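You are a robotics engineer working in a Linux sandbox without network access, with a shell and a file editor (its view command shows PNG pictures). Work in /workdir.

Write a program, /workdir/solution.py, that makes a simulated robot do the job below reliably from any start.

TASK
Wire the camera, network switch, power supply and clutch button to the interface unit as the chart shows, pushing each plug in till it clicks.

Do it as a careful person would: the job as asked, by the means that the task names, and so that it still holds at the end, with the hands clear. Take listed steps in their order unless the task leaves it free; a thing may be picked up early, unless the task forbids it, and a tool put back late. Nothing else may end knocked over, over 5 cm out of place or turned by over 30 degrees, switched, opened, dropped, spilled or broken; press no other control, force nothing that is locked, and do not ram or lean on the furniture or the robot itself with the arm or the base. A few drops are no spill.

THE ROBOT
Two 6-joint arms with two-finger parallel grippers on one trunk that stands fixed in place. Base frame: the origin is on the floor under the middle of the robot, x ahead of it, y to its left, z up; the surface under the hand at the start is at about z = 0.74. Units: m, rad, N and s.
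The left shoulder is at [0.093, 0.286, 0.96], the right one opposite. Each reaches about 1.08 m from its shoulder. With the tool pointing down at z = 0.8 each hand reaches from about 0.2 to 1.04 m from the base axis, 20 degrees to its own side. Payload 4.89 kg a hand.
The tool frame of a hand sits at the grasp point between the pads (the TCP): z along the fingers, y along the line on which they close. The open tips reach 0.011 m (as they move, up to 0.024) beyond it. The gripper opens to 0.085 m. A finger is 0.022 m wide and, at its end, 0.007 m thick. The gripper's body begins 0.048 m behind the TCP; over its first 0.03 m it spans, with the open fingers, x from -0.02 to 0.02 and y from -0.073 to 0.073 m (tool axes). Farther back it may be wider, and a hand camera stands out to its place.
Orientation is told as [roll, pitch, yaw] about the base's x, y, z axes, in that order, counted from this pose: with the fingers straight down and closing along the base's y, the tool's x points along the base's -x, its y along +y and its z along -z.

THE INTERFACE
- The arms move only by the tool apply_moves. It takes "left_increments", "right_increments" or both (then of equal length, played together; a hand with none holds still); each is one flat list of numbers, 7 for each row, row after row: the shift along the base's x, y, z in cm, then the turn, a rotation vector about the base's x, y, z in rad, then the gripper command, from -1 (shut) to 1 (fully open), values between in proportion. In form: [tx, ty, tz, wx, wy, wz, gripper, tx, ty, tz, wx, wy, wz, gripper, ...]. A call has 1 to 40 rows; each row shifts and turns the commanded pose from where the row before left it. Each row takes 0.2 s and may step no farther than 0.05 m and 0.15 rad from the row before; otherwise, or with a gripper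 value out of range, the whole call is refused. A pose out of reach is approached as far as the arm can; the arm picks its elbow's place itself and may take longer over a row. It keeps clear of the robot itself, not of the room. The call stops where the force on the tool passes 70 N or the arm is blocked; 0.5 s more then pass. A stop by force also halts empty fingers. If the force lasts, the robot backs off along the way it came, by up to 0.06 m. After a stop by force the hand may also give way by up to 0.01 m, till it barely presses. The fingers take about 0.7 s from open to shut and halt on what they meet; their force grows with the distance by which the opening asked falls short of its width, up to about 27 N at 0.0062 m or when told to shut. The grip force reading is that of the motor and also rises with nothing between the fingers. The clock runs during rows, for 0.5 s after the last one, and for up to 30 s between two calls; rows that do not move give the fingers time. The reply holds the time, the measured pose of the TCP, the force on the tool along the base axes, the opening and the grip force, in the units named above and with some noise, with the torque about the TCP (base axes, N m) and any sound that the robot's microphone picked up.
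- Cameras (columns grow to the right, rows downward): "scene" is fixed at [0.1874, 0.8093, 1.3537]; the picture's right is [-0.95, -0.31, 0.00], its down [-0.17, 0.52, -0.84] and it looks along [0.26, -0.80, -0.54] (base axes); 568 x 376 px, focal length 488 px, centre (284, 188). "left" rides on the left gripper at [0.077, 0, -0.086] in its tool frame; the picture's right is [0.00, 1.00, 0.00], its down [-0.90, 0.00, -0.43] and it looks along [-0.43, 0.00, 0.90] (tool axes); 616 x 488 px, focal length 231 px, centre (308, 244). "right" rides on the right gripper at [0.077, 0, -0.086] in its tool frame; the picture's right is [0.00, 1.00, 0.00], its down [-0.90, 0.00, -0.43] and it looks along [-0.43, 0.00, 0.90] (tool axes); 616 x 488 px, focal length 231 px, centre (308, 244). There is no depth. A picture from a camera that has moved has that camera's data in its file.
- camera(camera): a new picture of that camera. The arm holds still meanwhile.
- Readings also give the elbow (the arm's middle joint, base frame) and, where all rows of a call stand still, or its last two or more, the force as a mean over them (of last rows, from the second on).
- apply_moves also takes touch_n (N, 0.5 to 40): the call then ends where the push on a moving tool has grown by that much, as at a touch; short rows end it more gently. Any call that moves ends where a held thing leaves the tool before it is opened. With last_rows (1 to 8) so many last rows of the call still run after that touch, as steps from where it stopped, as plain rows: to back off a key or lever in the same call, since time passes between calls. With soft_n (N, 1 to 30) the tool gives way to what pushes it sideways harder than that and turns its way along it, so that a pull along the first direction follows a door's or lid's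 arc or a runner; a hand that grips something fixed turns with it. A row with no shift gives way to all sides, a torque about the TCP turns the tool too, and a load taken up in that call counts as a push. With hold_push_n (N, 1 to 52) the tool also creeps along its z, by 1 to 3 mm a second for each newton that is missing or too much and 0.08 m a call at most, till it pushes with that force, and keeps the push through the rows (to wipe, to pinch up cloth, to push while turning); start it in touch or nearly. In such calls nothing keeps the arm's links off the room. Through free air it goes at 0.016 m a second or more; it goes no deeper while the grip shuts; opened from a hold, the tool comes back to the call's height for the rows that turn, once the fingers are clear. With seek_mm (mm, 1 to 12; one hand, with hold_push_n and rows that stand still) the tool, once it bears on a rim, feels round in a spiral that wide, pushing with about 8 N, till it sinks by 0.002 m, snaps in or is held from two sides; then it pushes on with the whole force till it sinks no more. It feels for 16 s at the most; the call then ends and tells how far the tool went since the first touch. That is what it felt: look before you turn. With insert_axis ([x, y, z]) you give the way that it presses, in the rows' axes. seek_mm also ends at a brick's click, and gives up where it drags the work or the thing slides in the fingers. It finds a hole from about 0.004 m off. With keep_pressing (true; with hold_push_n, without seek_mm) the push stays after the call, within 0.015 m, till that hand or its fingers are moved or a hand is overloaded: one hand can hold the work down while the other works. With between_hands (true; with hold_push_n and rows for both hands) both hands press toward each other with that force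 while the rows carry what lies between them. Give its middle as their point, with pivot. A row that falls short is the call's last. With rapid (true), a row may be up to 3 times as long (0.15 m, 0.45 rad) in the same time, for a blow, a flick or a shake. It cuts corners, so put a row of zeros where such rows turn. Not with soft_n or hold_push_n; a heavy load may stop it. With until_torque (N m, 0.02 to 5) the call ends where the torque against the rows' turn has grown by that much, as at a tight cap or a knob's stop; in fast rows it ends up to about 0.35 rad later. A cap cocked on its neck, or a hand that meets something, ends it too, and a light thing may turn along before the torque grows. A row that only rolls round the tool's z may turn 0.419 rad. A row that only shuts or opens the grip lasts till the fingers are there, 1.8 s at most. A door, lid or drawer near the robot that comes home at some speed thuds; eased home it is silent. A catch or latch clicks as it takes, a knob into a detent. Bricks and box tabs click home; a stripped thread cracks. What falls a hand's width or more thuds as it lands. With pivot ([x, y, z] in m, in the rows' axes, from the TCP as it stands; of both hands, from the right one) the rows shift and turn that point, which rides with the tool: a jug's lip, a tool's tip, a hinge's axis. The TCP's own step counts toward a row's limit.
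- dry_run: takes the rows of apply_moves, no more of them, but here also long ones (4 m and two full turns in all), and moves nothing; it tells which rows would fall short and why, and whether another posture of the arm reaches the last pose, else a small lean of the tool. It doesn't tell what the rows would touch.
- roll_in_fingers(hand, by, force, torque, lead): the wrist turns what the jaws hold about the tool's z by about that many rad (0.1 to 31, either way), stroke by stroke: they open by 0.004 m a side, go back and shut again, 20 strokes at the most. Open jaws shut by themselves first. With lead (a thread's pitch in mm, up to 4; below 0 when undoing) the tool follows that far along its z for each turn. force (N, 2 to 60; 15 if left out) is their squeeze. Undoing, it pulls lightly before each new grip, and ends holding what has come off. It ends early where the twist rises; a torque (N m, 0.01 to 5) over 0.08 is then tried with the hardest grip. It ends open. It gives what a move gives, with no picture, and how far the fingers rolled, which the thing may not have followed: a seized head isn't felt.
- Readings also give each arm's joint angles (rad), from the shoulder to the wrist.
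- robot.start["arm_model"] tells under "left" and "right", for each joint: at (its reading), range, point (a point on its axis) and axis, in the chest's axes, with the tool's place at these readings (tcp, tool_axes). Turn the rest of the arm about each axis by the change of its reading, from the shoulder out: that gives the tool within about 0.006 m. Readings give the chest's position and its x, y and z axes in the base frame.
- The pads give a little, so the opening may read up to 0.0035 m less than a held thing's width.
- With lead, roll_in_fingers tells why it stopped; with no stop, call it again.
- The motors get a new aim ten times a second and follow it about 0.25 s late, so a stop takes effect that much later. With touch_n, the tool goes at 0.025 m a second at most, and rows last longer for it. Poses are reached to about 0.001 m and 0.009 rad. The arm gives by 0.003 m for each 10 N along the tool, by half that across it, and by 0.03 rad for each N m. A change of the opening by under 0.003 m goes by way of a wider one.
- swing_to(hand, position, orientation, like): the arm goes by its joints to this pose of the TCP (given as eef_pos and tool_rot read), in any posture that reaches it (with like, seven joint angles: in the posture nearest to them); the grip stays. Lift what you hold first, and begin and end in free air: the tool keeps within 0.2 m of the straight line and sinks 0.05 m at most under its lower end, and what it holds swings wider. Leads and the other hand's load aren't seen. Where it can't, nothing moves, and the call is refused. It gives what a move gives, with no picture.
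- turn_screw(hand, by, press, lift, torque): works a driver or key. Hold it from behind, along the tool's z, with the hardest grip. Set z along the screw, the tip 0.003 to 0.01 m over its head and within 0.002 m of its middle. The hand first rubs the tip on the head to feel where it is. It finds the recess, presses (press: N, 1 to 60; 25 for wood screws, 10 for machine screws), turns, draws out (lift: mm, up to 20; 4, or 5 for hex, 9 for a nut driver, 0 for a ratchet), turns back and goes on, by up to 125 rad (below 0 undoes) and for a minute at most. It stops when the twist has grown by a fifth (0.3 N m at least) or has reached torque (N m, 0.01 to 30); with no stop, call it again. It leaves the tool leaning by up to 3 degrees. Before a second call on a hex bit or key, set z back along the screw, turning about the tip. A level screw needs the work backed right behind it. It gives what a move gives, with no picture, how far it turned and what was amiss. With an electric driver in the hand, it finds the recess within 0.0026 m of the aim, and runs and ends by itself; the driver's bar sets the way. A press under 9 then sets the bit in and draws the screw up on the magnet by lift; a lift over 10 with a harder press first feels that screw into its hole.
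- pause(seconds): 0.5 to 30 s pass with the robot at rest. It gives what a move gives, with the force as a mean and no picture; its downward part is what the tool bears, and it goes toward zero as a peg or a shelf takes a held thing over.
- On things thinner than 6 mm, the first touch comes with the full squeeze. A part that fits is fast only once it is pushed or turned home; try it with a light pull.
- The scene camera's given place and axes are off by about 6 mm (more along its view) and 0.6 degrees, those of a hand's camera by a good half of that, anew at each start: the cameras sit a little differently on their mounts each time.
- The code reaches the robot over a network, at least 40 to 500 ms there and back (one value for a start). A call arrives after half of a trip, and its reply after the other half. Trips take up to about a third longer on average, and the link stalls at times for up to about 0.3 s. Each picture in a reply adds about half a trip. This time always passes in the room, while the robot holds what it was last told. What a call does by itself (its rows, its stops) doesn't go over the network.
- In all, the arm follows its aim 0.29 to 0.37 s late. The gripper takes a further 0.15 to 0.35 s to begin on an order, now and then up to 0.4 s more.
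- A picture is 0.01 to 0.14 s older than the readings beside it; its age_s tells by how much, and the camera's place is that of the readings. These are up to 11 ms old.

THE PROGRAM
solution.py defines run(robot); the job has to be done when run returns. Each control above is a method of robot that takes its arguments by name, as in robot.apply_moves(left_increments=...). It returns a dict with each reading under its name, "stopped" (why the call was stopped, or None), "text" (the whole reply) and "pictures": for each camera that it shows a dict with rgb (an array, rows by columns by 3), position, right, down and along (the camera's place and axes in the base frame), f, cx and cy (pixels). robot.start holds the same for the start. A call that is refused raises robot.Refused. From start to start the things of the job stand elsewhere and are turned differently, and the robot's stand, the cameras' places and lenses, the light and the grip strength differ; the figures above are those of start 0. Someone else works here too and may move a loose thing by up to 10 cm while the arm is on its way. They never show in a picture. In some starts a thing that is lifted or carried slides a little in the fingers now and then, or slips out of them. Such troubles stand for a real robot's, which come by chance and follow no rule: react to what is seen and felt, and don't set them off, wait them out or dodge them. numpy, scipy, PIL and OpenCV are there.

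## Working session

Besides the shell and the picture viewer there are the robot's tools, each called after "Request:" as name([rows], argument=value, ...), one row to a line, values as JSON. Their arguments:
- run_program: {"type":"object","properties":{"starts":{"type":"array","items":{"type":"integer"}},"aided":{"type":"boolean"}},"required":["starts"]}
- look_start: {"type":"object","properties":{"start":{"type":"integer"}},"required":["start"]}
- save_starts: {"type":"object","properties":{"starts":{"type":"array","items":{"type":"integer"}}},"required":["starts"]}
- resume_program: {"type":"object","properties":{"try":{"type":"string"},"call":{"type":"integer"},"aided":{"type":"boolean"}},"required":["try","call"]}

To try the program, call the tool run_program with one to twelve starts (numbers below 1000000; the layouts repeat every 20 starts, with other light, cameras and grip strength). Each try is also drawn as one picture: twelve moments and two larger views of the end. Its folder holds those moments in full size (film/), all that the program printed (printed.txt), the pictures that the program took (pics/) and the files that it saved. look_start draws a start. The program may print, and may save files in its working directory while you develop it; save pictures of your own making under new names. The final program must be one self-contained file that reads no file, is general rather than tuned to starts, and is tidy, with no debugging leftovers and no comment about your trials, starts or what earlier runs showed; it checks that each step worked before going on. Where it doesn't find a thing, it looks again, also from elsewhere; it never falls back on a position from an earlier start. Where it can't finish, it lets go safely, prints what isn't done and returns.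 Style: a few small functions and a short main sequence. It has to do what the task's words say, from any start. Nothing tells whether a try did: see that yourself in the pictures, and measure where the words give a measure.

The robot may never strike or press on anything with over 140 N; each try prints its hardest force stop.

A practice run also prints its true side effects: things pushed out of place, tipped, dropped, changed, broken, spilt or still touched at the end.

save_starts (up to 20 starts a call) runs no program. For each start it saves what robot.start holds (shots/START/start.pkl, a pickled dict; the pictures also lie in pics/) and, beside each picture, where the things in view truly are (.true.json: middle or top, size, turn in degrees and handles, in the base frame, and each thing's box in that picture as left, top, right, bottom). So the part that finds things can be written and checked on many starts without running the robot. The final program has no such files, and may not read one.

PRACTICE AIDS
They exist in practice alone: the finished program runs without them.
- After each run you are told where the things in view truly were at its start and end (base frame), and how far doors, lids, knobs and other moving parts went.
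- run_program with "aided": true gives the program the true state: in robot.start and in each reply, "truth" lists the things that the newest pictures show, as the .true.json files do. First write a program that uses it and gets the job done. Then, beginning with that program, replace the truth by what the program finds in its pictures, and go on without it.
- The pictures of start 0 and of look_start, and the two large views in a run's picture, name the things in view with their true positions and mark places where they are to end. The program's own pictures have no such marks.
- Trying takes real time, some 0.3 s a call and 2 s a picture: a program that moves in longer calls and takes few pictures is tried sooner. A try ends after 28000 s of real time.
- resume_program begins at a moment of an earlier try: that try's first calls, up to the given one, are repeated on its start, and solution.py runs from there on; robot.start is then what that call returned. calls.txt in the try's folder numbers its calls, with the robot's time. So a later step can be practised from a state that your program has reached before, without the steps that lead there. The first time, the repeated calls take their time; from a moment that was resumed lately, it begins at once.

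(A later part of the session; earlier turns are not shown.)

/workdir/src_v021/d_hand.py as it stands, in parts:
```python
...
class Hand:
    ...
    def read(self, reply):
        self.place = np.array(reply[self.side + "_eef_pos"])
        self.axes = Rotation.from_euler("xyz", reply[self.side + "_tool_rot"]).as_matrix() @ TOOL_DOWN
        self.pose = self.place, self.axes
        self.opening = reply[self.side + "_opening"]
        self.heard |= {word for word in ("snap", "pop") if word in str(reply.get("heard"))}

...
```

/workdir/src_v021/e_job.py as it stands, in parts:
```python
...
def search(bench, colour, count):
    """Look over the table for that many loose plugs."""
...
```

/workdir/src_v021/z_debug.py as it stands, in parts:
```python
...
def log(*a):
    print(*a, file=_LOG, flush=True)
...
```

```bash
cd /workdir && for r in 32:36 32:48 32:98 32:104 32:110 36:41 36:47 36:97 36:103 26:38 38:41; do s=${r%:*}; p=${r#*:}; echo "== $s $p"; awk -v p="PIC$p" '$2==p{f=1} f{print; n++} n>11{exit}' runs/021_start$s/log.txt | cut -c1-200 | grep -E "\?|op " | sed -e 's/F \[[^]]*\]//' ; done
```

```text
== 32 36
  ?above yellow at [ 0.3793 -0.1077  0.747 ] yaw -63 pitch 0.0 m 0.88 ERR [-0.6 -0.4 -3. ] yaw 1 true tilt 89 z [0.74, 0.76]
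#146 t320/473 r n13 [0.3771, -0.1031, 0.9009] [-0.002, -0.105, -1.109]  op 0.0294 
#147 t322/474 r n5 [0.3762, -0.1032, 0.8169] [-0.002, -0.105, -1.107]  op 0.0294 
  ?close yellow at [ 0.3796 -0.1094  0.747 ] yaw -65 pitch -0.0 m 0.89 ERR [ 1.1 -0.9 -3. ] yaw -1 true tilt 89 z [0.74, 0.76]
#149 t323/477 r n2 [0.3766, -0.1046, 0.788] [-0.004, -0.104, -1.142]  op 0.0294 
#150 t324/478 r n1 [0.3781, -0.1038, 0.788] [-0.002, -0.104, -1.142]  op 0.0294 
#151 t325/479 r n1 [0.3768, -0.1034, 0.787] [-0.002, -0.104, -1.142]  op 0.0294 
#152 t327/480 r n6 [0.377, -0.1032, 0.7645] [-0.002, -0.104, -1.142]  op 0.0294 {'touch_n': 4}
== 32 48
  ?above yellow at [ 0.4542 -0.0102  0.747 ] yaw -23 pitch -0.0 m 0.82 ERR [-1.   0.4 -4. ] yaw 0 true tilt 90 z [0.74, 0.763]
#212 t475/710 r n7 [0.4484, -0.0073, 0.8997] [0.002, -0.098, -0.403]  op 0.0287 
#213 t476/712 r n5 [0.449, -0.0071, 0.8145] [0.002, -0.098, -0.401]  op 0.0287 
  ?close yellow at [ 0.4571 -0.0114  0.747 ] yaw -22 pitch -0.0 m 0.83 ERR [ 2.1  0.4 -4. ] yaw 1 true tilt 90 z [0.74, 0.763]
#215 t478/715 r n2 [0.4513, -0.0088, 0.7864] [0.0, -0.096, -0.386]  op 0.0287 
#216 t480/716 r n6 [0.4507, -0.0084, 0.7647] [0.002, -0.098, -0.386]  op 0.0287 {'touch_n': 4}
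#217 t482/718 r n2 [0.4507, -0.0084, 0.7651] [0.0, -0.098, -0.386]  op 0.0224 
#218 t483/720 r n2 [0.4506, -0.0083, 0.7646] [0.0, -0.096, -0.386]  op 0.0287 
== 32 98
  ?above yellow at [0.3363 0.0889 0.747 ] yaw -87 pitch -0.0 m 0.84 ERR [-1.  -0.7 -3. ] yaw -2 true tilt 90 z [0.74, 0.761]
#495 t1106/1771 l n17 [0.3339, 0.0972, 0.9001] [0.003, -0.101, -1.515]  op 0.0291 
#496 t1107/1772 l n5 [0.3341, 0.0978, 0.8125] [0.003, -0.101, -1.513]  op 0.0291 
  ?close yellow at [0.3373 0.0867 0.747 ] yaw -87 pitch -0.1 m 0.84 ERR [ 1.3  0.2 -3. ] yaw -2 true tilt 90 z [0.74, 0.761]
#498 t1109/1775 l n2 [0.3355, 0.095, 0.7861] [0.003, -0.101, -1.513]  op 0.0291 
#499 t1110/1776 l n1 [0.3368, 0.0935, 0.7873] [0.003, -0.101, -1.513]  op 0.0291 
#500 t1112/1778 l n6 [0.3368, 0.0937, 0.766] [0.003, -0.101, -1.513]  op 0.0291 {'touch_n': 4}
#501 t1114/1780 l n2 [0.3367, 0.0937, 0.766] [0.003, -0.101, -1.513]  op 0.0216 
== 32 104
  ?above yellow at [0.3753 0.0463 0.747 ] yaw -89 pitch -0.0 m 0.84 ERR [-0.3  0.3 -4. ] yaw -0 true tilt 90 z [0.74, 0.762]
#527 t1176/1854 l n17 [0.376, 0.0514, 0.9003] [0.0, -0.098, -1.56]  op 0.0292 
#528 t1178/1855 l n5 [0.3747, 0.0526, 0.816] [0.0, -0.098, -1.559]  op 0.0292 
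  ?close yellow at [0.3758 0.0438 0.747 ] yaw -90 pitch -0.0 m 0.83 ERR [ 2.2  0.8 -4. ] yaw -1 true tilt 90 z [0.74, 0.762]
#530 t1179/1858 l n2 [0.3765, 0.0493, 0.7883] [-0.002, -0.096, -1.567]  op 0.0292 
#531 t1180/1858 l n1 [0.3765, 0.0496, 0.7874] [0.0, -0.098, -1.567]  op 0.0292 
#532 t1182/1860 l n6 [0.3764, 0.0495, 0.7648] [0.0, -0.098, -1.567]  op 0.0292 {'touch_n': 4}
#533 t1184/1861 l n2 [0.3764, 0.0495, 0.7651] [0.0, -0.098, -1.567]  op 0.0227 
== 32 110
  ?above yellow at [0.3872 0.0067 0.747 ] yaw -88 pitch -0.0 m 0.84 ERR [ 0.3  0.2 -4. ] yaw -1 true tilt 90 z [0.74, 0.761]
#559 t1246/1936 l n17 [0.3889, 0.0122, 0.9013] [-0.002, -0.1, -1.539]  op 0.0287 
#560 t1248/1937 l n5 [0.3893, 0.0135, 0.8152] [-0.002, -0.1, -1.539]  op 0.0287 
  ?close yellow at [0.3883 0.0043 0.747 ] yaw -88 pitch -0.1 m 0.83 ERR [ 2.7  1.2 -4. ] yaw -1 true tilt 90 z [0.74, 0.761]
#562 t1249/1940 l n2 [0.3896, 0.011, 0.7884] [-0.002, -0.098, -1.54]  op 0.0282 
#563 t1250/1941 l n1 [0.3881, 0.0105, 0.7874] [-0.002, -0.099, -1.54]  op 0.0286 
#564 t1252/1942 l n6 [0.3884, 0.0102, 0.7653] [-0.002, -0.099, -1.54]  op 0.0282 {'touch_n': 4}
#565 t1254/1944 l n2 [0.3883, 0.0102, 0.7653] [-0.002, -0.1, -1.531]  op 0.022 
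== 36 41
  ?above yellow at [ 0.353  -0.1283  0.747 ] yaw -36 pitch -0.0 m 0.83 ERR [ 0.2 -0.2 -5. ] yaw -174 true tilt 86 z [0.739, 0.765]
#185 t424/670 r n9 [0.3476, -0.1268, 0.8992] [0.002, -0.1, -0.629]  op 0.0288 
#186 t426/671 r n5 [0.3465, -0.1275, 0.8142] [0.002, -0.098, -0.628]  op 0.0288 
  ?close yellow at [ 0.3559 -0.1297  0.7471] yaw -33 pitch -0.0 m 0.84 ERR [ 3.3  0.2 -4.9] yaw -171 true tilt 86 z [0.739, 0.765]
#188 t427/674 r n2 [0.3477, -0.1299, 0.787] [0.0, -0.098, -0.583]  op 0.0288 
#189 t428/675 r n1 [0.3508, -0.1264, 0.787] [0.0, -0.098, -0.583]  op 0.0288 
#190 t430/676 r n6 [0.3514, -0.1263, 0.7646] [0.0, -0.098, -0.583]  op 0.0288 {'touch_n': 4}
#191 t432/678 r n2 [0.3514, -0.1262, 0.7651] [0.0, -0.098, -0.583]  op 0.0209 
== 36 47
  ?above yellow at [ 0.3569 -0.1691  0.747 ] yaw -67 pitch -0.0 m 0.86 ERR [-0.  -0.2 -4. ] yaw -179 true tilt 90 z [0.74, 0.762]
#217 t486/762 r n14 [0.3546, -0.1614, 0.901] [0.002, -0.105, -1.171]  op 0.0289 
#218 t488/764 r n5 [0.3539, -0.1595, 0.8177] [0.002, -0.105, -1.169]  op 0.0289 
  ?close yellow at [ 0.358  -0.1713  0.747 ] yaw -65 pitch -0.0 m 0.89 ERR [ 2.6 -0.1 -4. ] yaw -177 true tilt 90 z [0.74, 0.762]
#220 t489/767 r n2 [0.355, -0.1626, 0.7888] [-0.002, -0.105, -1.129]  op 0.0289 
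#221 t490/768 r n1 [0.3556, -0.1657, 0.7874] [-0.002, -0.105, -1.129]  op 0.0289 
#222 t492/770 r n6 [0.3555, -0.1663, 0.7644] [-0.002, -0.105, -1.129]  op 0.0289 {'touch_n': 4}
#223 t494/772 r n2 [0.3554, -0.1652, 0.765] [0.0, -0.105, -1.129]  op 0.014 
== 36 97
  ?above yellow at [0.2998 0.1728 0.747 ] yaw 116 pitch -0.0 m 0.84 ERR [-0.9  0.7 -4. ] yaw -180 true tilt 90 z [0.74, 0.763]
#511 t1112/1793 l n22 [0.3004, 0.1698, 0.9009] [0.002, -0.106, 2.03]  op 0.0296 
#512 t1114/1794 l n5 [0.2998, 0.1705, 0.8143] [0.003, -0.104, 2.032]  op 0.0296 
  ?close yellow at [0.2976 0.1763 0.747 ] yaw 118 pitch -0.0 m 0.85 ERR [ 3.1  1.  -4. ] yaw -178 true tilt 90 z [0.74, 0.763]
#514 t1115/1797 l n2 [0.2987, 0.173, 0.7873] [0.004, -0.105, 2.066]  op 0.0296 
#515 t1116/1798 l n1 [0.2999, 0.1717, 0.7874] [0.004, -0.105, 2.066]  op 0.0296 
#516 t1117/1799 l n1 [0.3007, 0.1709, 0.7865] [0.002, -0.105, 2.066]  op 0.0296 
#517 t1119/1800 l n6 [0.3004, 0.1706, 0.7648] [0.004, -0.105, 2.066]  op 0.0296 {'touch_n': 4}
== 36 103
  ?above yellow at [0.3337 0.1936 0.747 ] yaw 50 pitch -0.0 m 0.82 ERR [-1.9  0.1 -4. ] yaw -179 true tilt 90 z [0.74, 0.763]
#547 t1198/1893 l n11 [0.3284, 0.1902, 0.8993] [-0.002, -0.101, 0.869]  op 0.0287 
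#548 t1200/1894 l n5 [0.3276, 0.1888, 0.814] [0.002, -0.101, 0.871]  op 0.0287 
  ?close yellow at [0.3356 0.1967 0.747 ] yaw 51 pitch -0.0 m 0.82 ERR [ 1.6  0.6 -4. ] yaw -178 true tilt 90 z [0.74, 0.763]
#550 t1201/1897 l n2 [0.3305, 0.1941, 0.7861] [0.002, -0.101, 0.89]  op 0.0287 
#551 t1202/1898 l n1 [0.3312, 0.1919, 0.7873] [0.002, -0.101, 0.89]  op 0.0287 
#552 t1204/1899 l n6 [0.3326, 0.1925, 0.7652] [0.002, -0.101, 0.89]  op 0.0287 {'touch_n': 4}
#553 t1206/1901 l n2 [0.3327, 0.1925, 0.7652] [0.002, -0.101, 0.89]  op 0.0226 
== 26 38
  ?above yellow at [ 0.4557 -0.134   0.747 ] yaw 37 pitch -0.0 m 0.84 ERR [-0.2  0.2 -3. ] yaw 1 true tilt 90 z [0.74, 0.761]
#159 t321/526 r n9 [0.4504, -0.1376, 0.8998] [0.001, -0.103, 0.64]  op 0.0288 
#160 t323/528 r n5 [0.4502, -0.1378, 0.8153] [0.0, -0.103, 0.64]  op 0.0288 
  ?close yellow at [ 0.4579 -0.1327  0.747 ] yaw 36 pitch -0.1 m 0.81 ERR [ 2.3 -0.1 -3. ] yaw -0 true tilt 90 z [0.74, 0.761]
#162 t324/530 r n2 [0.453, -0.1363, 0.787] [0.0, -0.101, 0.625]  op 0.0288 
#163 t326/532 r n6 [0.4518, -0.1368, 0.7657] [0.002, -0.101, 0.623]  op 0.0288 {'touch_n': 4}
#164 t328/534 r n2 [0.4518, -0.1368, 0.7659] [0.002, -0.101, 0.623]  op 0.0226 
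#165 t329/535 r n2 [0.4517, -0.1367, 0.7646] [0.002, -0.101, 0.623]  op 0.0296 
== 38 41
  ?above blue at [ 0.3633 -0.0628  0.747 ] yaw 108 pitch -0.0 m 0.93 ERR [0.4 0.6 0. ] yaw 1 true tilt 90 z [0.74, 0.754]
#162 t367/553 r n20 [0.3643, -0.0658, 0.8999] [-0.004, -0.106, 1.878]  op 0.0292 
#163 t369/555 r n5 [0.365, -0.0667, 0.8149] [-0.004, -0.106, 1.877]  op 0.0292 
  ?close blue at [ 0.3628 -0.0634  0.747 ] yaw 108 pitch -0.0 m 0.93 ERR [ 0.   1.3 -0. ] yaw 1 true tilt 90 z [0.74, 0.754]
#165 t371/558 r n2 [0.3638, -0.0667, 0.7869] [-0.002, -0.106, 1.877]  op 0.0292 
#166 t373/560 r n6 [0.3646, -0.0665, 0.7721] [-0.002, -0.106, 1.877]  op 0.0292 {'touch_n': 4} stopped in row 6 (right hand): the force on the tool changed by as much as was asked; 
#167 t374/561 r n2 [0.363, -0.0662, 0.7724] [-0.004, -0.106, 1.877]  op 0.0292 
#168 t376/563 r n4 [0.3631, -0.0716, 0.8217] [-0.004, -0.106, 1.877]  op 0.0292 
```

```bash
cd /workdir && cat tools/pmm.py; python3 tools/pmm.py 021 4 0.8 32:35 32:36 32:37 32:98 32:99 36:41 36:42 36:47 36:48 26:38 26:39 38:41
```

```text
"""python3 tools/pmm.py RUN cols scale start:pic ... -> v/a.png"""
import sys
sys.path.insert(0, '/workdir')
from tools.pm import pics
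from PIL import Image, ImageDraw
run, cols, scale = sys.argv[1], int(sys.argv[2]), float(sys.argv[3]); ims = []
for a in sys.argv[4:]:
    s, n = a.split(':'); im = Image.open(pics(f'{run}_start{s}')[int(n.rstrip('ct')) - 1]).convert('RGB')
    im = im.crop((154, 170, 462, 414) if n.endswith('c') else (100, 40, 516, 370) if n.endswith('t') else (0, 0, *im.size))
    im = im.resize((int(616 * scale), int(488 * scale)), Image.LANCZOS); ImageDraw.Draw(im).text((4, 4), a, fill=(255, 255, 255)); ims.append(im)
w, h = ims[0].size
out = Image.new('RGB', (w * min(cols, len(ims)), h * ((len(ims) + cols - 1) // cols)))
for k, im in enumerate(ims): out.paste(im, (w * (k % cols), h * (k // cols)))
out.save('/workdir/v/a.png')
```

View /workdir/v/a.png

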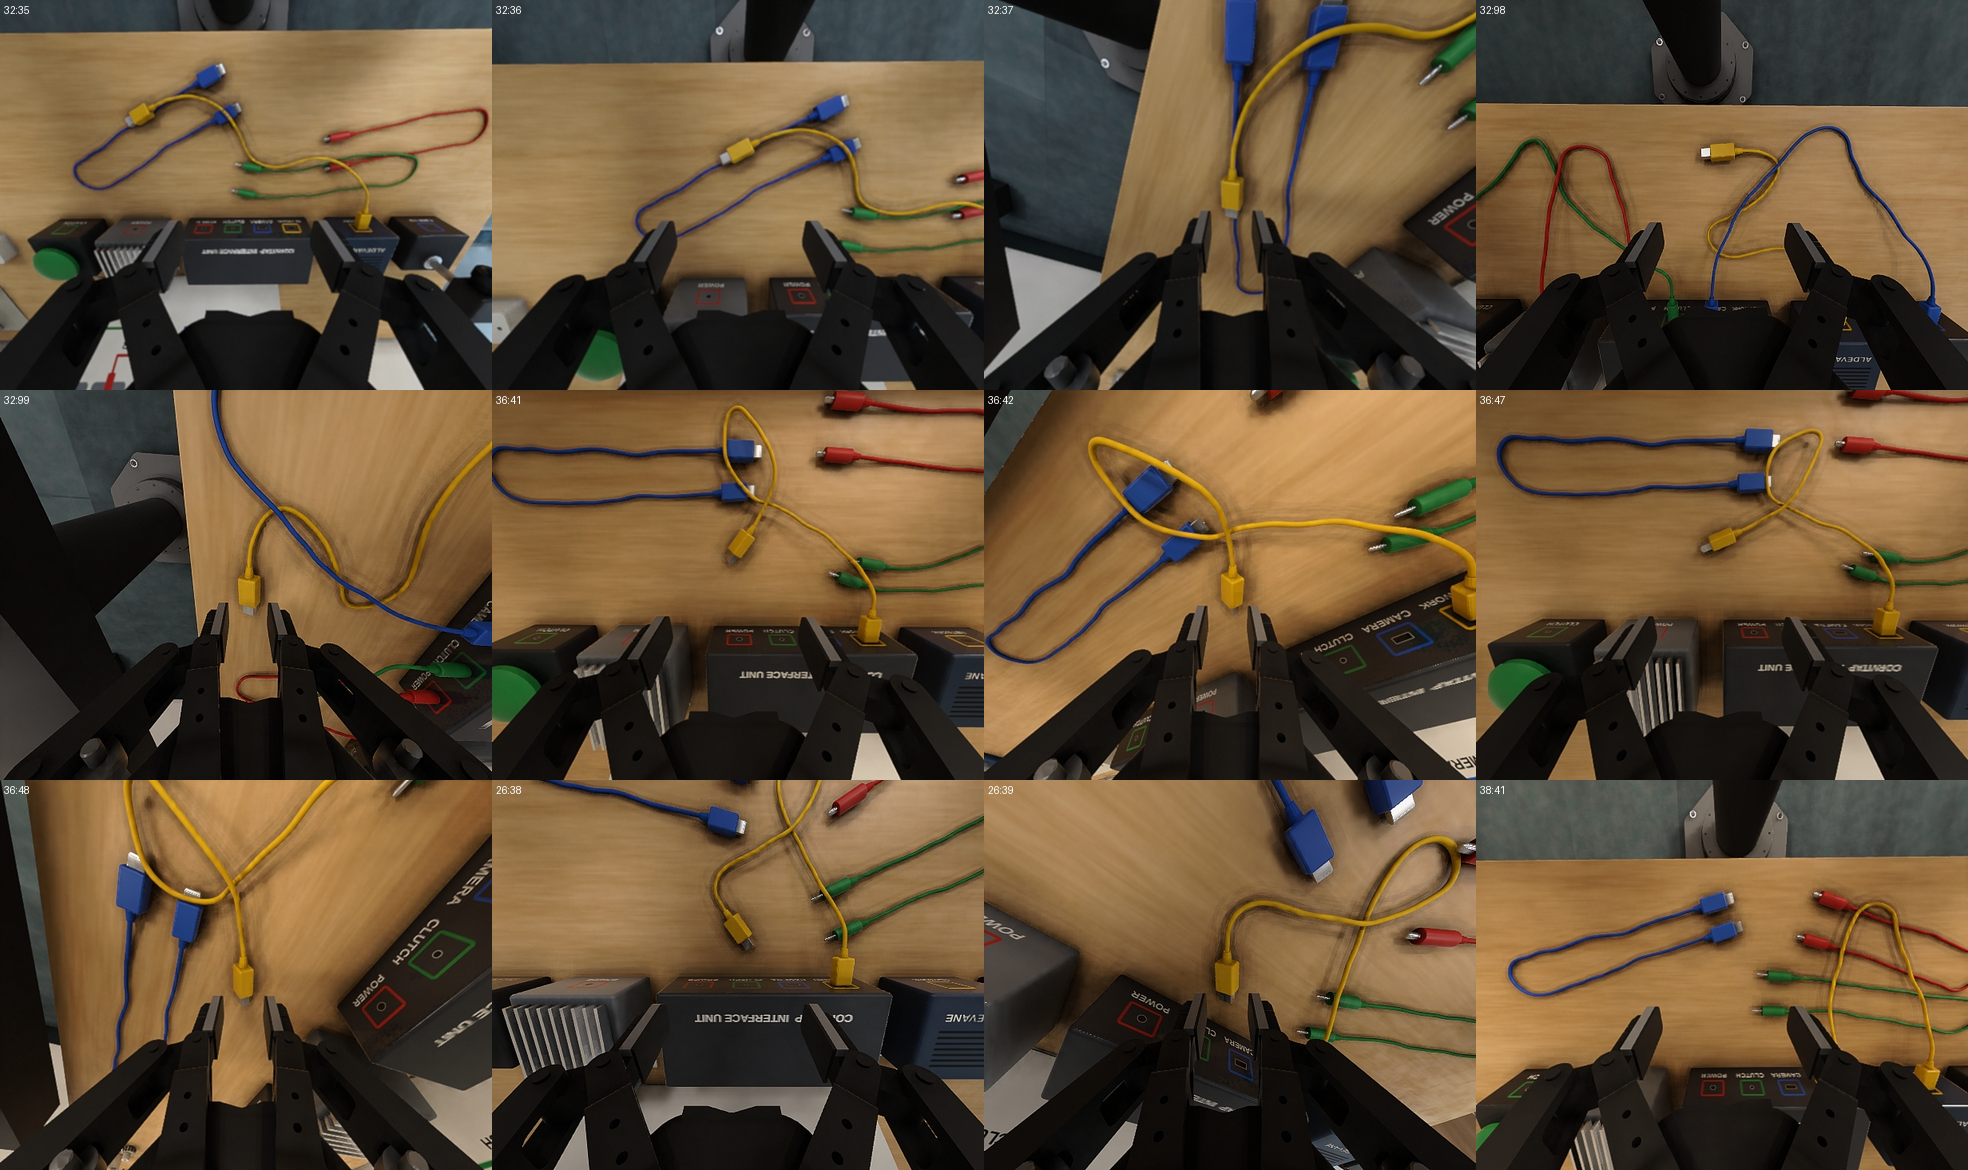

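```bash
cd /workdir && cat tools/ins.sh; cat > tools/held.py <<'EOF'
import re, sys, glob
for run in sys.argv[2:]:
  for f in sorted(glob.glob(f'/workdir/runs/{run}_start*/log.txt')):
    L = open(f).read().split('\n'); pic = ''
    for i, l in enumerate(L):
        m = re.search(r'PIC(\d+)', l)
        if m: pic = m.group(1)
        if l.startswith('  ?fit') and any(c in l for c in sys.argv[1].split(',')):
            c = L[i-1]
            g = lambda s: re.search(r'pitch (\S+) m (\S+) ERR \[(.*?)\] yaw (\S+) true tilt (\S+)', s)
            a, b = g(c), g(l)
            if not a: continue
            res = []
            for k in L[i+1:i+40]:
                if k.startswith('STATE'): break
                if k.startswith('depth'):
                    d = re.search(r'\[(.*?)\]', k).group(1).split()
                    res.append(('t' + k.split()[2][:4] if 'tilted' in k else '') + f"({float(d[0])*1000:.0f},{float(d[2])*1000:.0f})" + ('OK' if 'snap' in k else ''))
            print(f.split('/')[-2].replace('_start', ':'), pic, l.split()[1][0], 'exp', a.group(1), 'err', ' '.join(a.group(3).split()), '| fit', b.group(1), 'm', b.group(2), 'err', ' '.join(b.group(3).split()), 'tilt', b.group(5), *res)
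EOF
python3 tools/held.py yellow 021 018 | cut -c1-170; python3 tools/held.py blue 021 | cut -c1-170
```

```text
#!/bin/bash
for d in runs/$1_start*; do awk -v d=${d##*start} '/^=====/{k=$3} /\?fit/{f=$0; sub(/.*yaw [-0-9]+ pitch/,"pitch",f); sub(/ z \[.*/,"",f); sub(/\] yaw.*true/,"]",f); c=$2} /^slip/{printf "\n%s %s %s %s | slip %.4f", d, c, substr(k,2,1), f, $2} /^depth/{g=$0; sub(/.*\[/,"",g); sub(/\].*/,"",g); split(g,v," "); printf " [%s%.0f,%.0f,%.0f%s]", ($2=="tilted"?"t"substr($3,1,4)" ":""), v[1]*1000,v[2]*1000,v[3]*1000, ($0 ~ /snap/ ? " ok":"")}' $d/log.txt; done | sed -e 's/  */ /g'
021:21 26 y exp 0.1 err -0.1 -0.2 -0.5 | fit -6.2 m 0.94 err 0.4 0.1 -0.8 tilt 90 (13,-1)OK
021:21 30 y exp 0.3 err -0.3 0.3 0.4 | fit -5.6 m 0.94 err 0.2 0.2 -0.4 tilt 90 (13,-0)OK
021:22 23 y exp 0.2 err 2.2 -0.1 3.7 | fit 2.2 m 0.82 err 2.9 0.5 -0.9 tilt 103 (19,4)OK
021:22 27 y exp 0.4 err 1. 0.4 -0.4 | fit -5.5 m 0.95 err 1.3 0.9 -1.5 tilt 90 (13,-0)OK
021:23 23 y exp 0.1 err -0.8 0.4 0.3 | fit -4.3 m 0.94 err 0.9 0.6 -1. tilt 90 (13,1)OK
021:23 27 y exp 0.3 err 1.1 -0.1 -0. | fit -4.4 m 0.94 err 2.3 0.2 -2. tilt 90 (14,1)OK
021:25 23 y exp 0.2 err -1.2 -0.2 -0. | fit -4.7 m 0.92 err 1.6 -0.8 -2. tilt 90 (14,-3)OK
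021:25 27 y exp -0.1 err -1.5 0.2 0.3 | fit -2.5 m 0.94 err 0.7 -0.5 -1.1 tilt 90 (11,0)OK
021:26 23 y exp 0.1 err 1.5 -0.3 -0.4 | fit -3.8 m 0.80 err 5.6 -0.1 -2.8 tilt 90 (19,-2)OK
021:26 36 y exp 0.3 err 0.6 0.4 -2.2 | fit -6.6 m 0.93 err 3.2 0.4 -4.1 tilt 82 (10,-2) t-0.1(12,0) t-0.1(15,3) t0.3(11,-5)
021:26 46 y exp 0.0 err 1.5 -0.4 -0.6 | fit -6.2 m 0.95 err 2.9 -0.1 -3. tilt 86 (12,-3) t-0.1(14,0) t-0.1(15,2) t0.3(14,-6)OK
021:27 23 y exp 0.1 err -0.2 0.1 -0. | fit -3.5 m 0.92 err 2.1 0.3 -2.5 tilt 90 (16,-2)OK
021:27 27 y exp 0.1 err -0.8 -0.2 0.3 | fit -3.5 m 0.95 err 1.6 -0. -2.2 tilt 90 (16,-2)OK
021:28 29 y exp -0.1 err 0.3 -0.2 0.2 | fit -5.8 m 0.90 err 1.1 0.3 -2. tilt 90 (15,-3)OK
021:28 33 y exp 0.0 err 1.2 0.6 0.5 | fit -5.2 m 0.95 err 0.8 0.9 -1.5 tilt 90 (14,0)OK
021:31 26 y exp 0.3 err -0.6 -0.4 0.6 | fit -5.9 m 0.94 err -0. 0.1 -0.7 tilt 90 (13,-0)OK
021:31 30 y exp 0.2 err -0.1 0.1 -1.9 | fit -8.9 m 0.94 err 2.4 0.8 -2.3 tilt 81 (16,-0)OK
021:32 28 y exp 0.2 err -1. 0.1 -0.3 | fit -0.6 m 0.92 err 1.8 0.2 -2.8 tilt 90 (11,0)OK
021:32 162 y exp 0.1 err -0.2 0.4 0.3 | fit -4.9 m 0.89 err 2. 0.8 -2.6 tilt 90 (15,-3)OK
021:36 29 y exp 0.1 err 1.2 0.2 -3.9 | fit -8.1 m 0.94 err -0.8 -0. -2.8 tilt 72 (10,2) t0.1(8,0) t0.1(10,-3) t-0.3(15,1)
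021:36 39 y exp -0.2 err -1. -0.4 0.5 | fit -1.3 m 0.96 err -1.9 -0.9 -0.2 tilt 90 (12,0)OK
021:36 117 y exp 0.2 err -0.8 0.9 0.2 | fit -6.6 m 0.92 err 0.9 -0.1 -1. tilt 90 (15,-2)OK
021:38 23 y exp 0.1 err -0.9 -0.1 0.3 | fit -4.7 m 0.94 err 0.7 0.2 -1. tilt 90 (13,0)OK
021:38 39 y exp 0.2 err -0.2 0.5 -0.2 | fit -5.3 m 0.94 err 0.2 0.9 -1.6 tilt 90 (13,0)OK
021:39 23 y exp 0.2 err 0.4 -0.3 -0.1 | fit -2.5 m 0.94 err 2.6 -0.7 -2.5 tilt 90 (13,-0)OK
021:39 30 y exp 0.3 err -1.5 0.2 2.5 | fit -5.1 m 0.94 err 0.1 -0.4 -0.9 tilt 90 (14,-2)OK
018:0 26 y exp 0.2 err -0.5 0.3 -0.3 | fit -3.7 m 0.94 err 2. 0.8 -2.7 tilt 90 (15,-3)OK
018:0 33 y exp 0.2 err 0. 0.2 -0.2 | fit -2.9 m 0.93 err 2.3 0.7 -2.1 tilt 90 (13,0)OK
018:10 23 y exp -0.1 err -0. -0. 0. | fit -6.5 m 0.94 err 1.3 -0.1 -1.7 tilt 90 (14,-3)OK
018:10 30 y exp -0.1 err 0.1 -0.1 -0.6 | fit -2.6 m 0.94 err 2.2 0.2 -3.7 tilt 90 (16,-3)OK
018:11 26 y exp 0.1 err -0.3 0.3 -0.5 | fit -4.8 m 0.94 err 1.1 0.4 -1.4 tilt 91 (13,-0)OK
018:11 30 y exp 0.3 err -0.7 -0.3 0.8 | fit -1.9 m 0.95 err 1.3 -0. -0.9 tilt 95 (13,-1)OK
018:12 32 y exp -0.5 err -3.5 0.3 0.4 | fit -2.2 m 0.92 err 0.8 0.1 -1.1 tilt 90 (14,-2)OK
018:12 105 y exp 0.1 err -3.1 0.2 0.1 | fit -2.1 m 0.92 err 1.3 -0. -1.4 tilt 90 (14,-1)OK
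018:13 26 y exp 0.2 err 0.6 -0.1 -0.5 | fit -6.1 m 0.90 err 1.3 0.2 -2.8 tilt 91 (15,-4)OK
018:13 33 y exp -0.1 err -0.6 -0.1 0.8 | fit -2.4 m 0.93 err -0.4 0.1 -1.3 tilt 95 (13,-0)OK
018:14 26 y exp 0.1 err -0.9 -0.2 0.2 | fit -4.2 m 0.94 err 1. -0.2 -1.6 tilt 90 (12,0)OK
018:14 33 y exp 0.2 err -3.8 0.1 -0.4 | fit -0.0 m 0.92 err -0.4 -0. -1.7 tilt 90 (10,-0)OK
018:15 26 y exp 0.1 err 1.9 0.3 -0.2 | fit -3.4 m 0.95 err 3.3 0.9 -3. tilt 90 (16,-3)OK
018:15 33 y exp 0.1 err -0.6 0.1 -0.4 | fit -2.1 m 0.94 err 2.8 1. -3.5 tilt 90 (16,-2)OK
018:17 23 y exp -0.1 err 0.7 0.2 -0.3 | fit -3.9 m 0.93 err 2.9 -0.4 -3.3 tilt 90 (16,-3)OK
018:17 30 y exp -0.1 err -2.1 0.2 1.1 | fit -5.9 m 0.92 err 1.6 -0.6 -2.4 tilt 87 (15,-1)OK
018:2 23 y exp 0.0 err -0.5 -0.4 -0.1 | fit -3.5 m 0.66 err 3.6 -0.3 -2.4 tilt 90
018:2 31 y exp 0.0 err -1.2 -0.2 0.5 | fit -5.8 m 0.94 err 0.9 -0.3 -1.4 tilt 90 (14,-3)OK
018:2 35 y exp -0.1 err -0.6 0.3 -0.3 | fit -4.8 m 0.94 err 1.4 0.3 -2.1 tilt 90 (13,2)OK
018:4 23 y exp 0.1 err -0.7 -0.4 0.2 | fit -7.2 m 0.94 err 0.2 0. -0.9 tilt 90 (14,-2)OK
018:4 27 y exp -0.1 err -0.3 -0.1 0. | fit -4.1 m 0.96 err -1.1 0.4 -0.3 tilt 91 (13,-0)OK
018:5 23 y exp 0.1 err -1.6 -0.2 0.6 | fit -6.7 m 0.79 err 1.3 0.3 -1.9 tilt 90 (15,-4)OK
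018:5 27 y exp -0.2 err -2.7 0.5 0. | fit -3.1 m 0.92 err 1.5 0.8 -1.6 tilt 90 (14,-2)OK
018:9 26 y exp 0.0 err 0.2 -0.1 0.4 | fit -8.1 m 0.94 err 0.6 0.5 -0.6 tilt 90 (14,-3)OK
018:9 33 y exp 0.1 err -0.5 0.5 -0.7 | fit -7.5 m 0.94 err -0.1 0.9 -1.3 tilt 90 (14,-1)OK
021:21 34 b exp -0.1 err 0.3 -0.1 0.3 | fit -3.1 m 0.91 err 0.6 -0.3 0.6 tilt 90 (10,-0)OK
021:21 38 b exp 0.5 err 1.8 0.1 0.3 | fit -6.1 m 0.93 err 1.8 0.1 -0.6 tilt 90 (10,-0)OK
021:22 41 b exp -0.1 err 1.1 0.2 0.1 | fit 0.1 m 0.94 err 1.2 0.6 -1.2 tilt 93 (11,1)OK
021:22 45 b exp -0.1 err 1. -0.2 -0.3 | fit -2.5 m 0.93 err 2.4 0. -0.9 tilt 90 (10,0)OK
021:23 31 b exp 0.3 err 1.4 0.1 -0.2 | fit -2.6 m 0.91 err 1.7 0.5 -0.8 tilt 90 (10,-0)OK
021:23 35 b exp 0.1 err -0.2 0.1 -0.2 | fit -6.0 m 0.90 err 0.9 0.5 -1.1 tilt 90 (10,2)OK
021:25 31 b exp 0.5 err -0.9 -0.1 -0.4 | fit -1.6 m 0.93 err 2.1 -0.5 -1.7 tilt 90 (8,1)OK
021:25 41 b exp -0.2 err 0.8 -0. -3.8 | fit -4.1 m 0.93 err 3.2 -0.4 -1.9 tilt 87 (9,-1)OK
021:26 50 b exp 0.6 err -0.2 0.4 -0.8 | fit -2.3 m 0.91 err 1.1 0.4 -1. tilt 90 (9,1)OK
021:26 54 b exp 0.1 err 1. -0.3 0.3 | fit -4.3 m 0.92 err 1.4 0.1 -0.1 tilt 90 (10,2)OK
021:27 37 b exp 0.1 err 0.1 0.4 -0.7 | fit -2.9 m 0.92 err 0.7 0.5 -1.1 tilt 90 (10,0)OK
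021:27 41 b exp -0.1 err 0.8 -0.1 -0. | fit -4.1 m 0.93 err 1.1 0.1 -0.5 tilt 89 (11,1)OK
021:28 37 b exp 0.2 err 0.1 0.4 0.2 | fit -3.2 m 0.89 err 0.5 0.6 0. tilt 90 (9,-0)OK
021:28 44 b exp -0.1 err 1.4 -0.4 -0.1 | fit -3.8 m 0.94 err 1.7 0.1 -0.6 tilt 90 (11,0)OK
021:31 38 b exp 0.2 err 0.8 0. 0. | fit -0.9 m 0.95 err 0.7 0.4 -0.5 tilt 90 (10,-0)OK
021:31 45 b exp 0.2 err -0.1 0. -0.2 | fit -3.4 m 0.93 err 1. 0.9 -0.3 tilt 90 (10,1)OK
021:32 56 b exp -0.2 err 0.9 -0.5 0.1 | fit -3.1 m 0.93 err 1.2 -0. 0.3 tilt 89 (9,1)OK
021:32 60 b exp 0.3 err -0. 0.3 -0. | fit 0.2 m 0.92 err 1.8 0.3 -0.6 tilt 93 (8,0)OK
021:36 58 b exp 0.1 err 0.3 0. -0.6 | fit -2.6 m 0.92 err 1.3 -0.4 -1. tilt 91 (10,0)OK
021:36 62 b exp 0.6 err 0.8 0.1 -0.4 | fit -5.2 m 0.94 err 0.5 -0.5 -0.9 tilt 90 (11,0)OK
021:38 49 b exp -0.1 err -0.3 -0.1 0.4 | fit -4.0 m 0.92 err 0. 0.1 -0.6 tilt 90 (10,0)OK
021:38 53 b exp 0.3 err 1. -0. -0.1 | fit -4.7 m 0.94 err 1.1 0.3 -0.8 tilt 90 (11,0)OK
021:39 34 b exp 0.3 err -0.5 0.1 0.2 | fit -2.7 m 0.92 err 0.8 -0.5 0. tilt 91 (9,-0)OK
021:39 38 b exp 0.2 err 0.9 0.6 -0.3 | fit -3.1 m 0.94 err 1.2 -0.4 -0.8 tilt 91 (10,-0)OK
```

```bash
cd /workdir && python3 tools/held.py red,green,blue,yellow 021 018 | grep -E " t[-0]" | cut -c1-190;  python3 tools/held.py red,green 021 | cut -c1-130 | awk '{print $1,$2,$3,$7,$8,$9,"|",$12,$14,$16,$17,$18,$20,$21}' | column -c 200; grep -n "70\|hardest" runs/021_start36/printed.txt runs/021_start36/calls.txt | head; ls runs/021_start36
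```

```text
021:26 36 y exp 0.3 err 0.6 0.4 -2.2 | fit -6.6 m 0.93 err 3.2 0.4 -4.1 tilt 82 (10,-2) t-0.1(12,0) t-0.1(15,3) t0.3(11,-5)
021:26 46 y exp 0.0 err 1.5 -0.4 -0.6 | fit -6.2 m 0.95 err 2.9 -0.1 -3. tilt 86 (12,-3) t-0.1(14,0) t-0.1(15,2) t0.3(14,-6)OK
021:28 66 g exp 0.2 err -0.6 0.2 -1.9 | fit -3.8 m 0.90 err -0.2 0.9 -0.6 tilt 84 (10,3) t0.1(8,1) t0.1(12,-2)OK
021:36 29 y exp 0.1 err 1.2 0.2 -3.9 | fit -8.1 m 0.94 err -0.8 -0. -2.8 tilt 72 (10,2) t0.1(8,0) t0.1(10,-3) t-0.3(15,1)
018:0 64 g exp -0.1 err -0.7 0.2 -1. | fit 3.6 m 0.89 err 1.1 0.9 1.6 tilt 83 (9,6) t0.1(14,3)OK
018:0 68 g exp 0.2 err 0.4 0.1 0.3 | fit 11.1 m 0.88 err 1.6 0.3 0.7 tilt 90 (8,6) t0.1(8,3) t0.1(7,1) t-0.1(10,4)
018:10 58 g exp 0.1 err 0.7 0.4 -1.6 | fit -3.9 m 0.90 err 1.1 0.8 -1.6 tilt 83 (9,2) t0.1(12,-1)OK
018:11 58 r exp -0.4 err 0.7 -0. -0.5 | fit -1.3 m 0.90 err 2.7 0.1 -0.7 tilt 85 (11,4) t0.1(10,2)OK
018:11 70 g exp 0.0 err 1.1 -0.3 -2.7 | fit 2.7 m 0.87 err 3.6 0. 0.6 tilt 77 (4,6) t0.1(9,4) t0.1(14,1)OK
018:12 87 g exp -0.1 err 1.3 -0. -1.1 | fit 3.2 m 0.90 err 1.2 -0.6 1.9 tilt 83 (9,6) t0.1(10,4) t0.1(12,1)OK
018:12 94 g exp 0.2 err 1. -0.1 -2.9 | fit 7.0 m 0.87 err 3.7 -0.4 0.2 tilt 78 (5,5) t0.1(3,1)
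018:13 64 g exp -0.2 err 1.2 0.5 -0.2 | fit -2.6 m 0.88 err 1.2 0.7 -0.6 tilt 86 (11,2) t0.1(14,-1)OK
018:14 49 r exp 0.0 err -0.4 -0.1 -0.6 | fit 4.1 m 0.89 err 1. -0.3 -0.1 tilt 85 (8,4) t0.1(8,2) t0.1(9,-1)OK
018:14 64 g exp 0.1 err 1.3 0.5 -2.8 | fit -9.8 m 0.90 err 1.9 -0.4 -2.6 tilt 73 (15,3) t0.1(16,-0)OK
018:15 63 g exp -0.5 err 0.6 0.1 -1.4 | fit 1.9 m 0.90 err 2.4 0.8 -0.3 tilt 82 (9,3) t0.1(9,-0) t0.1(12,-3)OK
018:17 34 b exp -0.4 err 0.7 -0.7 1.2 | fit 11.0 m 0.91 err 0.5 -0.9 1.2 tilt 92 (7,5) t0.1(8,2)OK
018:2 72 g exp 0.1 err 1.1 0.4 -1.9 | fit -2.9 m 0.91 err 2.7 0.6 -2. tilt 82 (9,3) t0.1(9,0) t0.1(12,-3)OK
018:2 83 g exp 0.2 err 0.2 -0.1 -1.1 | fit -2.7 m 0.92 err 0.8 0.2 -1.1 tilt 86 (10,2) t0.1(13,-1)OK
018:4 55 g exp 0.1 err 0.6 -0. -1.1 | fit -3.9 m 0.91 err 0.8 0.1 -0. tilt 85 (10,2) t0.1(14,-1)OK
018:5 98 g exp 0.0 err -0.6 0.1 -2.4 | fit 4.3 m 0.86 err 2.7 0.7 1. tilt 75 (6,5) t0.1(3,2) t0.1(1,-1)
018:5 109 g exp 0.0 err 0.9 -0.3 -1.7 | fit 8.1 m 0.89 err 1.7 0.1 1.4 tilt 85 (10,9) t0.1(9,6) t0.1(7,4) t-0.1(11,8)
018:5 113 g exp 0.0 err 0.5 -0. -1. | fit -2.5 m 0.89 err 0.9 -0.4 -0.1 tilt 86 (11,2) t0.1(13,-1)OK
018:9 72 g exp 0.1 err -0.5 -0.5 -1.1 | fit 7.3 m 0.86 err 1. -0. 2.9 tilt 80 (4,5) t0.1(10,3) t0.1(16,1) t-0.2(20,5)
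runs/021_start36/calls.txt:70:70 148.8 s apply_moves
runs/021_start36/calls.txt:170:170 393.9 s camera
runs/021_start36/calls.txt:209:209 470.8 s apply_moves
runs/021_start36/calls.txt:260:260 570.7 s apply_moves
runs/021_start36/calls.txt:270:270 600.9 s camera
runs/021_start36/calls.txt:324:324 700.0 s dry_run
runs/021_start36/calls.txt:325:325 700.2 s dry_run
runs/021_start36/calls.txt:326:326 700.3 s dry_run
runs/021_start36/calls.txt:327:327 700.5 s dry_run
runs/021_start36/calls.txt:328:328 702.4 s apply_moves
calls.txt
film
film.png
log.txt
pics
printed.txt
solution.pybash: column: command not found
```

```bash
cd /workdir && cat runs/021_start36/printed.txt | head; grep -n "stopped" runs/021_start36/log.txt | grep -v "changed by as much" | cut -c1-260 | head; python3 - <<'EOF'
import re
L=open('/workdir/runs/021_start36/log.txt').read().split('\n')
for l in L:
    m=re.search(r'F \[(.*?)\]',l)
    if m:
        f=[float(x) for x in m.group(1).split(',')]
        if max(map(abs,f))>22: print(l[:220])
EOF
grep -n "OOR\|out of reach" runs/021_start36/log.txt runs/021_start26/log.txt | cut -c1-250; sed -n '/^#7[3-8] /p' runs/021_start32/log.txt | cut -c1-260
```

```text
143:#104 t235/374 l n4 [0.442, 0.0283, 0.8008] [0.002, -0.073, -0.014] F [-9.54, 0.06, 1.55] op 0.0181 {'hold_push_n': 18, 'seek_mm': 5, 'insert_axis': [1, 0, 0]} the left tool went since the first touch: [0.0057, 0.0002, 0.0027] stopped in row 4 (left hand): 
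416:#285 t634/992 r n4 [0.4444, -0.0229, 0.7988] [-0.033, -0.054, -0.023] F [-8.02, -0.02, 1.19] op 0.0179 {'hold_push_n': 18, 'seek_mm': 5, 'insert_axis': [1, 0, 0]} the right tool went since the first touch: [0.0067, 0.0017, 0.0011] heard: snap stopped in ro
483:#333 t710/1101 l n6 [0.2352, 0.2169, 0.7666] [0.0, 0.351, -0.267] F [0.6, -0.6, -0.2] op 0.018 {'touch_n': 4} stopped in row 6 (left hand): the force on the tool passed its limit at 70 N (the readings are from after the 
561:#386 t825/1308 r n4 [0.447, -0.2499, 0.7992] [-0.004, -0.054, -0.005] F [-7.02, 0.19, 1.1] op 0.0139 {'hold_push_n': 18, 'seek_mm': 5, 'insert_axis': [1, 0, 0]} the right tool went since the first touch: [0.0072, 0.0004, 0.0009] heard: snap stopped in row 
584:#401 t853/1339 l n6 [0.374, 0.3098, 0.7642] [-0.002, -0.002, -0.133] F [0.6, 0.4, 0.3] op 0.018 {'touch_n': 4} stopped in row 6 (left hand): the force on the tool passed its limit at 70 N (the readings are from after the 
694:#477 t1033/1683 r n4 [0.4465, -0.3748, 0.7992] [-0.003, -0.065, -0.012] F [-6.99, 2.02, 0.4] op 0.0136 {'hold_push_n': 18, 'seek_mm': 5, 'insert_axis': [1, 0, 0]} the right tool went since the first touch: [0.0135, 0.0021, 0.0007] heard: snap stopped in ro
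916:#628 t1360/2136 l n4 [0.4422, 0.1494, 0.803] [0.003, -0.035, 0.005] F [-8.08, 0.39, 0.03] op 0.018 {'hold_push_n': 18, 'seek_mm': 5, 'insert_axis': [1, 0, 0]} the left tool went since the first touch: [0.0136, -0.0008, -0.0014] heard: snap stopped in row 4
runs/021_start36/log.txt:21:#21 t39/58 r n5 [0.396, -0.3638, 0.8291] [-0.002, -0.33, 0.005] F [-0.5, 0.1, 1.6] op 0.0853  right hand out of reach, approached as far as the arm can: row 1 (row 1: the arm would meet the robot's body; 
runs/021_start26/log.txt:21:#21 t37/55 r n5 [0.4215, -0.3729, 0.8506] [-0.003, -0.445, -0.002] F [0.6, 0.1, 0.7] op 0.0851  right hand out of reach, approached as far as the arm can: row 3 (row 3: the arm would meet the robot's body; 
#73 t159/235 r n6 [0.4821, -0.1001, 0.7641] [-0.002, 0.003, -0.426] F [0.2, 0.3, 1.0] op 0.0184 {'touch_n': 4} stopped in row 6 (right hand): the force on the tool changed by as much as was asked; the commanded pose now l
#74 t160/237 r n2 [0.482, -0.1001, 0.7642] [-0.002, 0.003, -0.426] F [-0.11, 0.03, 0.44] op 0.0069 
#75 t162/240 r n2 [0.4801, -0.1007, 0.7824] [-0.002, 0.003, -0.426] F [0.4, -0.7, 0.4] op 0.0069 
#76 t165/248 r n40 [0.4804, -0.1001, 0.842] [-0.002, 0.003, -0.426] F [0.4, -1.1, 0.3] op 0.0 {'touch_n': 4} stopped in row 15 (right hand): the held thing left the tool; the commanded pose is now the measured one
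#77 t167/251 r n3 [0.4831, -0.0996, 0.802] [-0.002, 0.003, -0.426] F [-0.5, -0.4, -0.9] op 0.0 
#78 PIC25 scene
```

```bash
cd /workdir && sed -n '480,486p;581,587p' runs/021_start36/log.txt | cut -c1-330; grep -h "passed its limit" runs/01[5-9]_start*/log.txt runs/02*_start*/log.txt | cut -c1-170; grep -h "touch_n': 4" runs/021_start*/log.txt | grep "op 0.01[789]" | grep " n6 " | awk '{print $7}' | sort | uniq -c | sort -k2 | head -50 | tr '\n' ' '
```

```text
#330 t706/1096 l n1 [0.235, 0.2181, 0.7872] [-0.009, 0.344, -0.255] F [-0.2, 0.0, 0.2] op 0.018 
#331 t707/1097 l n1 [0.2353, 0.2178, 0.7885] [0.002, 0.351, -0.267] F [0.1, 0.0, 0.4] op 0.018 
#332 t708/1098 l n1 [0.2352, 0.2179, 0.7867] [0.002, 0.351, -0.267] F [0.0, 1.2, 0.4] op 0.018 
#333 t710/1101 l n6 [0.2352, 0.2169, 0.7666] [0.0, 0.351, -0.267] F [0.6, -0.6, -0.2] op 0.018 {'touch_n': 4} stopped in row 6 (left hand): the force on the tool passed its limit at 70 N (the readings are from after the 
#334 t712/1104 l n2 [0.2354, 0.2168, 0.7666] [0.002, 0.351, -0.267] F [-0.07, -0.04, 0.07] op 0.0031 
#335 t713/1108 l n2 [0.2342, 0.2165, 0.7843] [0.002, 0.351, -0.267] F [-0.3, 0.1, -0.2] op 0.0031 
#336 t722/1139 l n40 [0.2888, 0.2168, 0.9761] [0.0, 0.351, -0.258] F [-0.6, -0.2, -0.6] op 0.0031 {'touch_n': 4}
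#398 t847/1334 l n3 [0.3713, 0.3059, 0.9013] [-0.002, -0.003, -0.133] F [-0.1, -0.1, -1.3] op 0.018 
#399 t850/1336 l n8 [0.3701, 0.3053, 0.7843] [-0.002, -0.002, -0.133] F [-1.1, 0.5, 0.2] op 0.018 
#400 t851/1337 l n1 [0.3721, 0.3109, 0.7846] [-0.004, -0.002, -0.133] F [0.2, 0.6, -0.4] op 0.018 
#401 t853/1339 l n6 [0.374, 0.3098, 0.7642] [-0.002, -0.002, -0.133] F [0.6, 0.4, 0.3] op 0.018 {'touch_n': 4} stopped in row 6 (left hand): the force on the tool passed its limit at 70 N (the readings are from after the 
#402 t855/1343 l n2 [0.3739, 0.3098, 0.7644] [-0.002, -0.002, -0.133] F [-0.11, -0.05, 0.27] op 0.003 
#403 t856/1346 l n2 [0.3733, 0.3088, 0.7834] [-0.002, -0.002, -0.133] F [0.5, -0.3, -0.6] op 0.003 
#404 t865/1376 l n40 [0.3534, 0.3094, 0.9777] [-0.002, -0.001, -0.142] F [0.1, -0.1, -1.0] op 0.003 {'touch_n': 4}
#333 t710/1101 l n6 [0.2352, 0.2169, 0.7666] [0.0, 0.351, -0.267] F [0.6, -0.6, -0.2] op 0.018 {'touch_n': 4} stopped in row 6 (left hand): the force on the tool passed i
#401 t853/1339 l n6 [0.374, 0.3098, 0.7642] [-0.002, -0.002, -0.133] F [0.6, 0.4, 0.3] op 0.018 {'touch_n': 4} stopped in row 6 (left hand): the force on the tool passed 
     18 0.7641]      16 0.7642]      20 0.7643]       8 0.7644]       2 0.7645]       3 0.764]       1 0.7664]       4 0.7665]       5 0.7666]       1 0.7667]       2 0.7672]       2 0.7677]       1 0.767]       1 0.7681]       1 0.7685]       1 0.7692] 
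```

```bash
cd /workdir && cat tools/t_shift.py; cat tools/dbg.py; python3 tools/pmm.py 021 5 0.62 26:20t 26:25t 26:28t 26:31t 26:34t 38:20t 38:25t 38:28t 38:31t 38:34t 32:20t 32:21t 32:24t 32:30t 32:33t 36:20t 36:21t 36:24t 36:27t 36:31t
```

```text
"""python3 tools/t_shift.py RUN start:pic ... : draws the first shift for the 'above' picture pic"""
import sys, re
sys.path.insert(0, '/workdir')
exec(''.join(open(f'/workdir/src/{n}.py').read() for n in ('a_head', 'b_sockets', 'c_plugs', 'd_hand', 'e_job')))
from tools.pic import load
from tools.pm import pics
import time
np.set_printoptions(precision=3, suppress=True, linewidth=200)
def log(*a): pass
run = sys.argv[1]; ims = []
for a in sys.argv[2:]:
    s, n = a.split(':'); n = int(n); P = pics(f'{run}_start{s}'); st = None; pic = 0; side = {}
    for l in open(f'/workdir/runs/{run}_start{s}/log.txt'):
        m = re.search(r'PIC(\d+) (\w+)', l)
        if m: pic = int(m.group(1)); side[pic] = m.group(2)
        if l.startswith('STATE'): st = eval(l.split(' ', 2)[2]); first = pic + 1
        if pic == n and '?above' in l:
            colour = l.split()[1]; at = np.array(l.split('[')[1].split(']')[0].split(), float); break
    bench = Bench({}, {k: np.array(v) for k, v in st['sockets'].items()}); bench.seated = set(st['seated'])
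    V = lambda k: View(load(P[k - 1]), np.array(st['mounts'][side[k]]))
    bench.overview = ov = V(first); view = V(n)
    plug = min(bench.loose_plugs(view, colour, at, 0.05), key=lambda p: np.linalg.norm(p.middle - at))
    t = time.time(); ways = list(islice(shifts(bench, plug), 40)); clutter = Clutter(view, colour)
    g = [(int(bench.allows(g)), int(clutter.hinders(g, WIDTH[colour], PAD_BACK + .002))) for l in (.1, .32, .45) for g in [body_grip(plug, l)]]
    print(a, g, len(ways), round(time.time() - t, 1), (ways[0][0].note, ways[0][0].angles, ways[0][1][-1][1]) if ways else None)
    im = ov.rgb.astype(np.uint8).copy(); im = cv2.resize(im, None, fx=2, fy=2)
    px = lambda p: tuple(int(v) for v in ov.project(p) * 2)
    if ways:
        grip = ways[0][0]; k, m, yaw = grip.note
        cv2.circle(im, px(grip.pad), 6, (255, 255, 255), 2)
        cv2.arrowedLine(im, px(m - (0.03 + .006 * k) * heading(yaw)), px(m + 0.028 * heading(yaw)), (255, 0, 255), 2)
    cv2.putText(im, a, (210, 90), 0, 0.8, (255, 255, 255), 2)
    ims.append(cv2.resize(im[50:620, 200:1032], None, fx=0.56, fy=0.56, interpolation=cv2.INTER_AREA))
while len(ims) % 4: ims.append(ims[0] * 0)
cv2.imwrite('/workdir/v/a.png', np.vstack([np.hstack(ims[i:i + 4]) for i in range(0, len(ims), 4)])[..., ::-1])
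import sys, re
sys.path.insert(0, '/workdir')
exec(''.join(open(f'/workdir/src/{n}.py').read() for n in ('a_head', 'b_sockets', 'c_plugs', 'd_hand', 'e_job')))
from tools.pic import load
from tools.pm import pics
np.set_printoptions(precision=3, suppress=True, linewidth=200)
def log(*a): print(*a)
def state_at(run, n):
    st=None; side={}; pic=0
    for l in open(f'/workdir/runs/{run}/log.txt'):
        m = re.search(r'PIC(\d+) (\w+)', l)
        if m: pic = int(m.group(1)); side[pic] = m.group(2)
        if l.startswith('STATE') and pic < n: st = eval(l.split(' ', 2)[2])
    bench = Bench({}, {k: np.array(v) for k, v in st['sockets'].items()}); bench.seated = set(st['seated'])
    P = pics(run)
    return bench, lambda k: View(load(P[k - 1]), np.array(st['mounts'][side[k]]))
```

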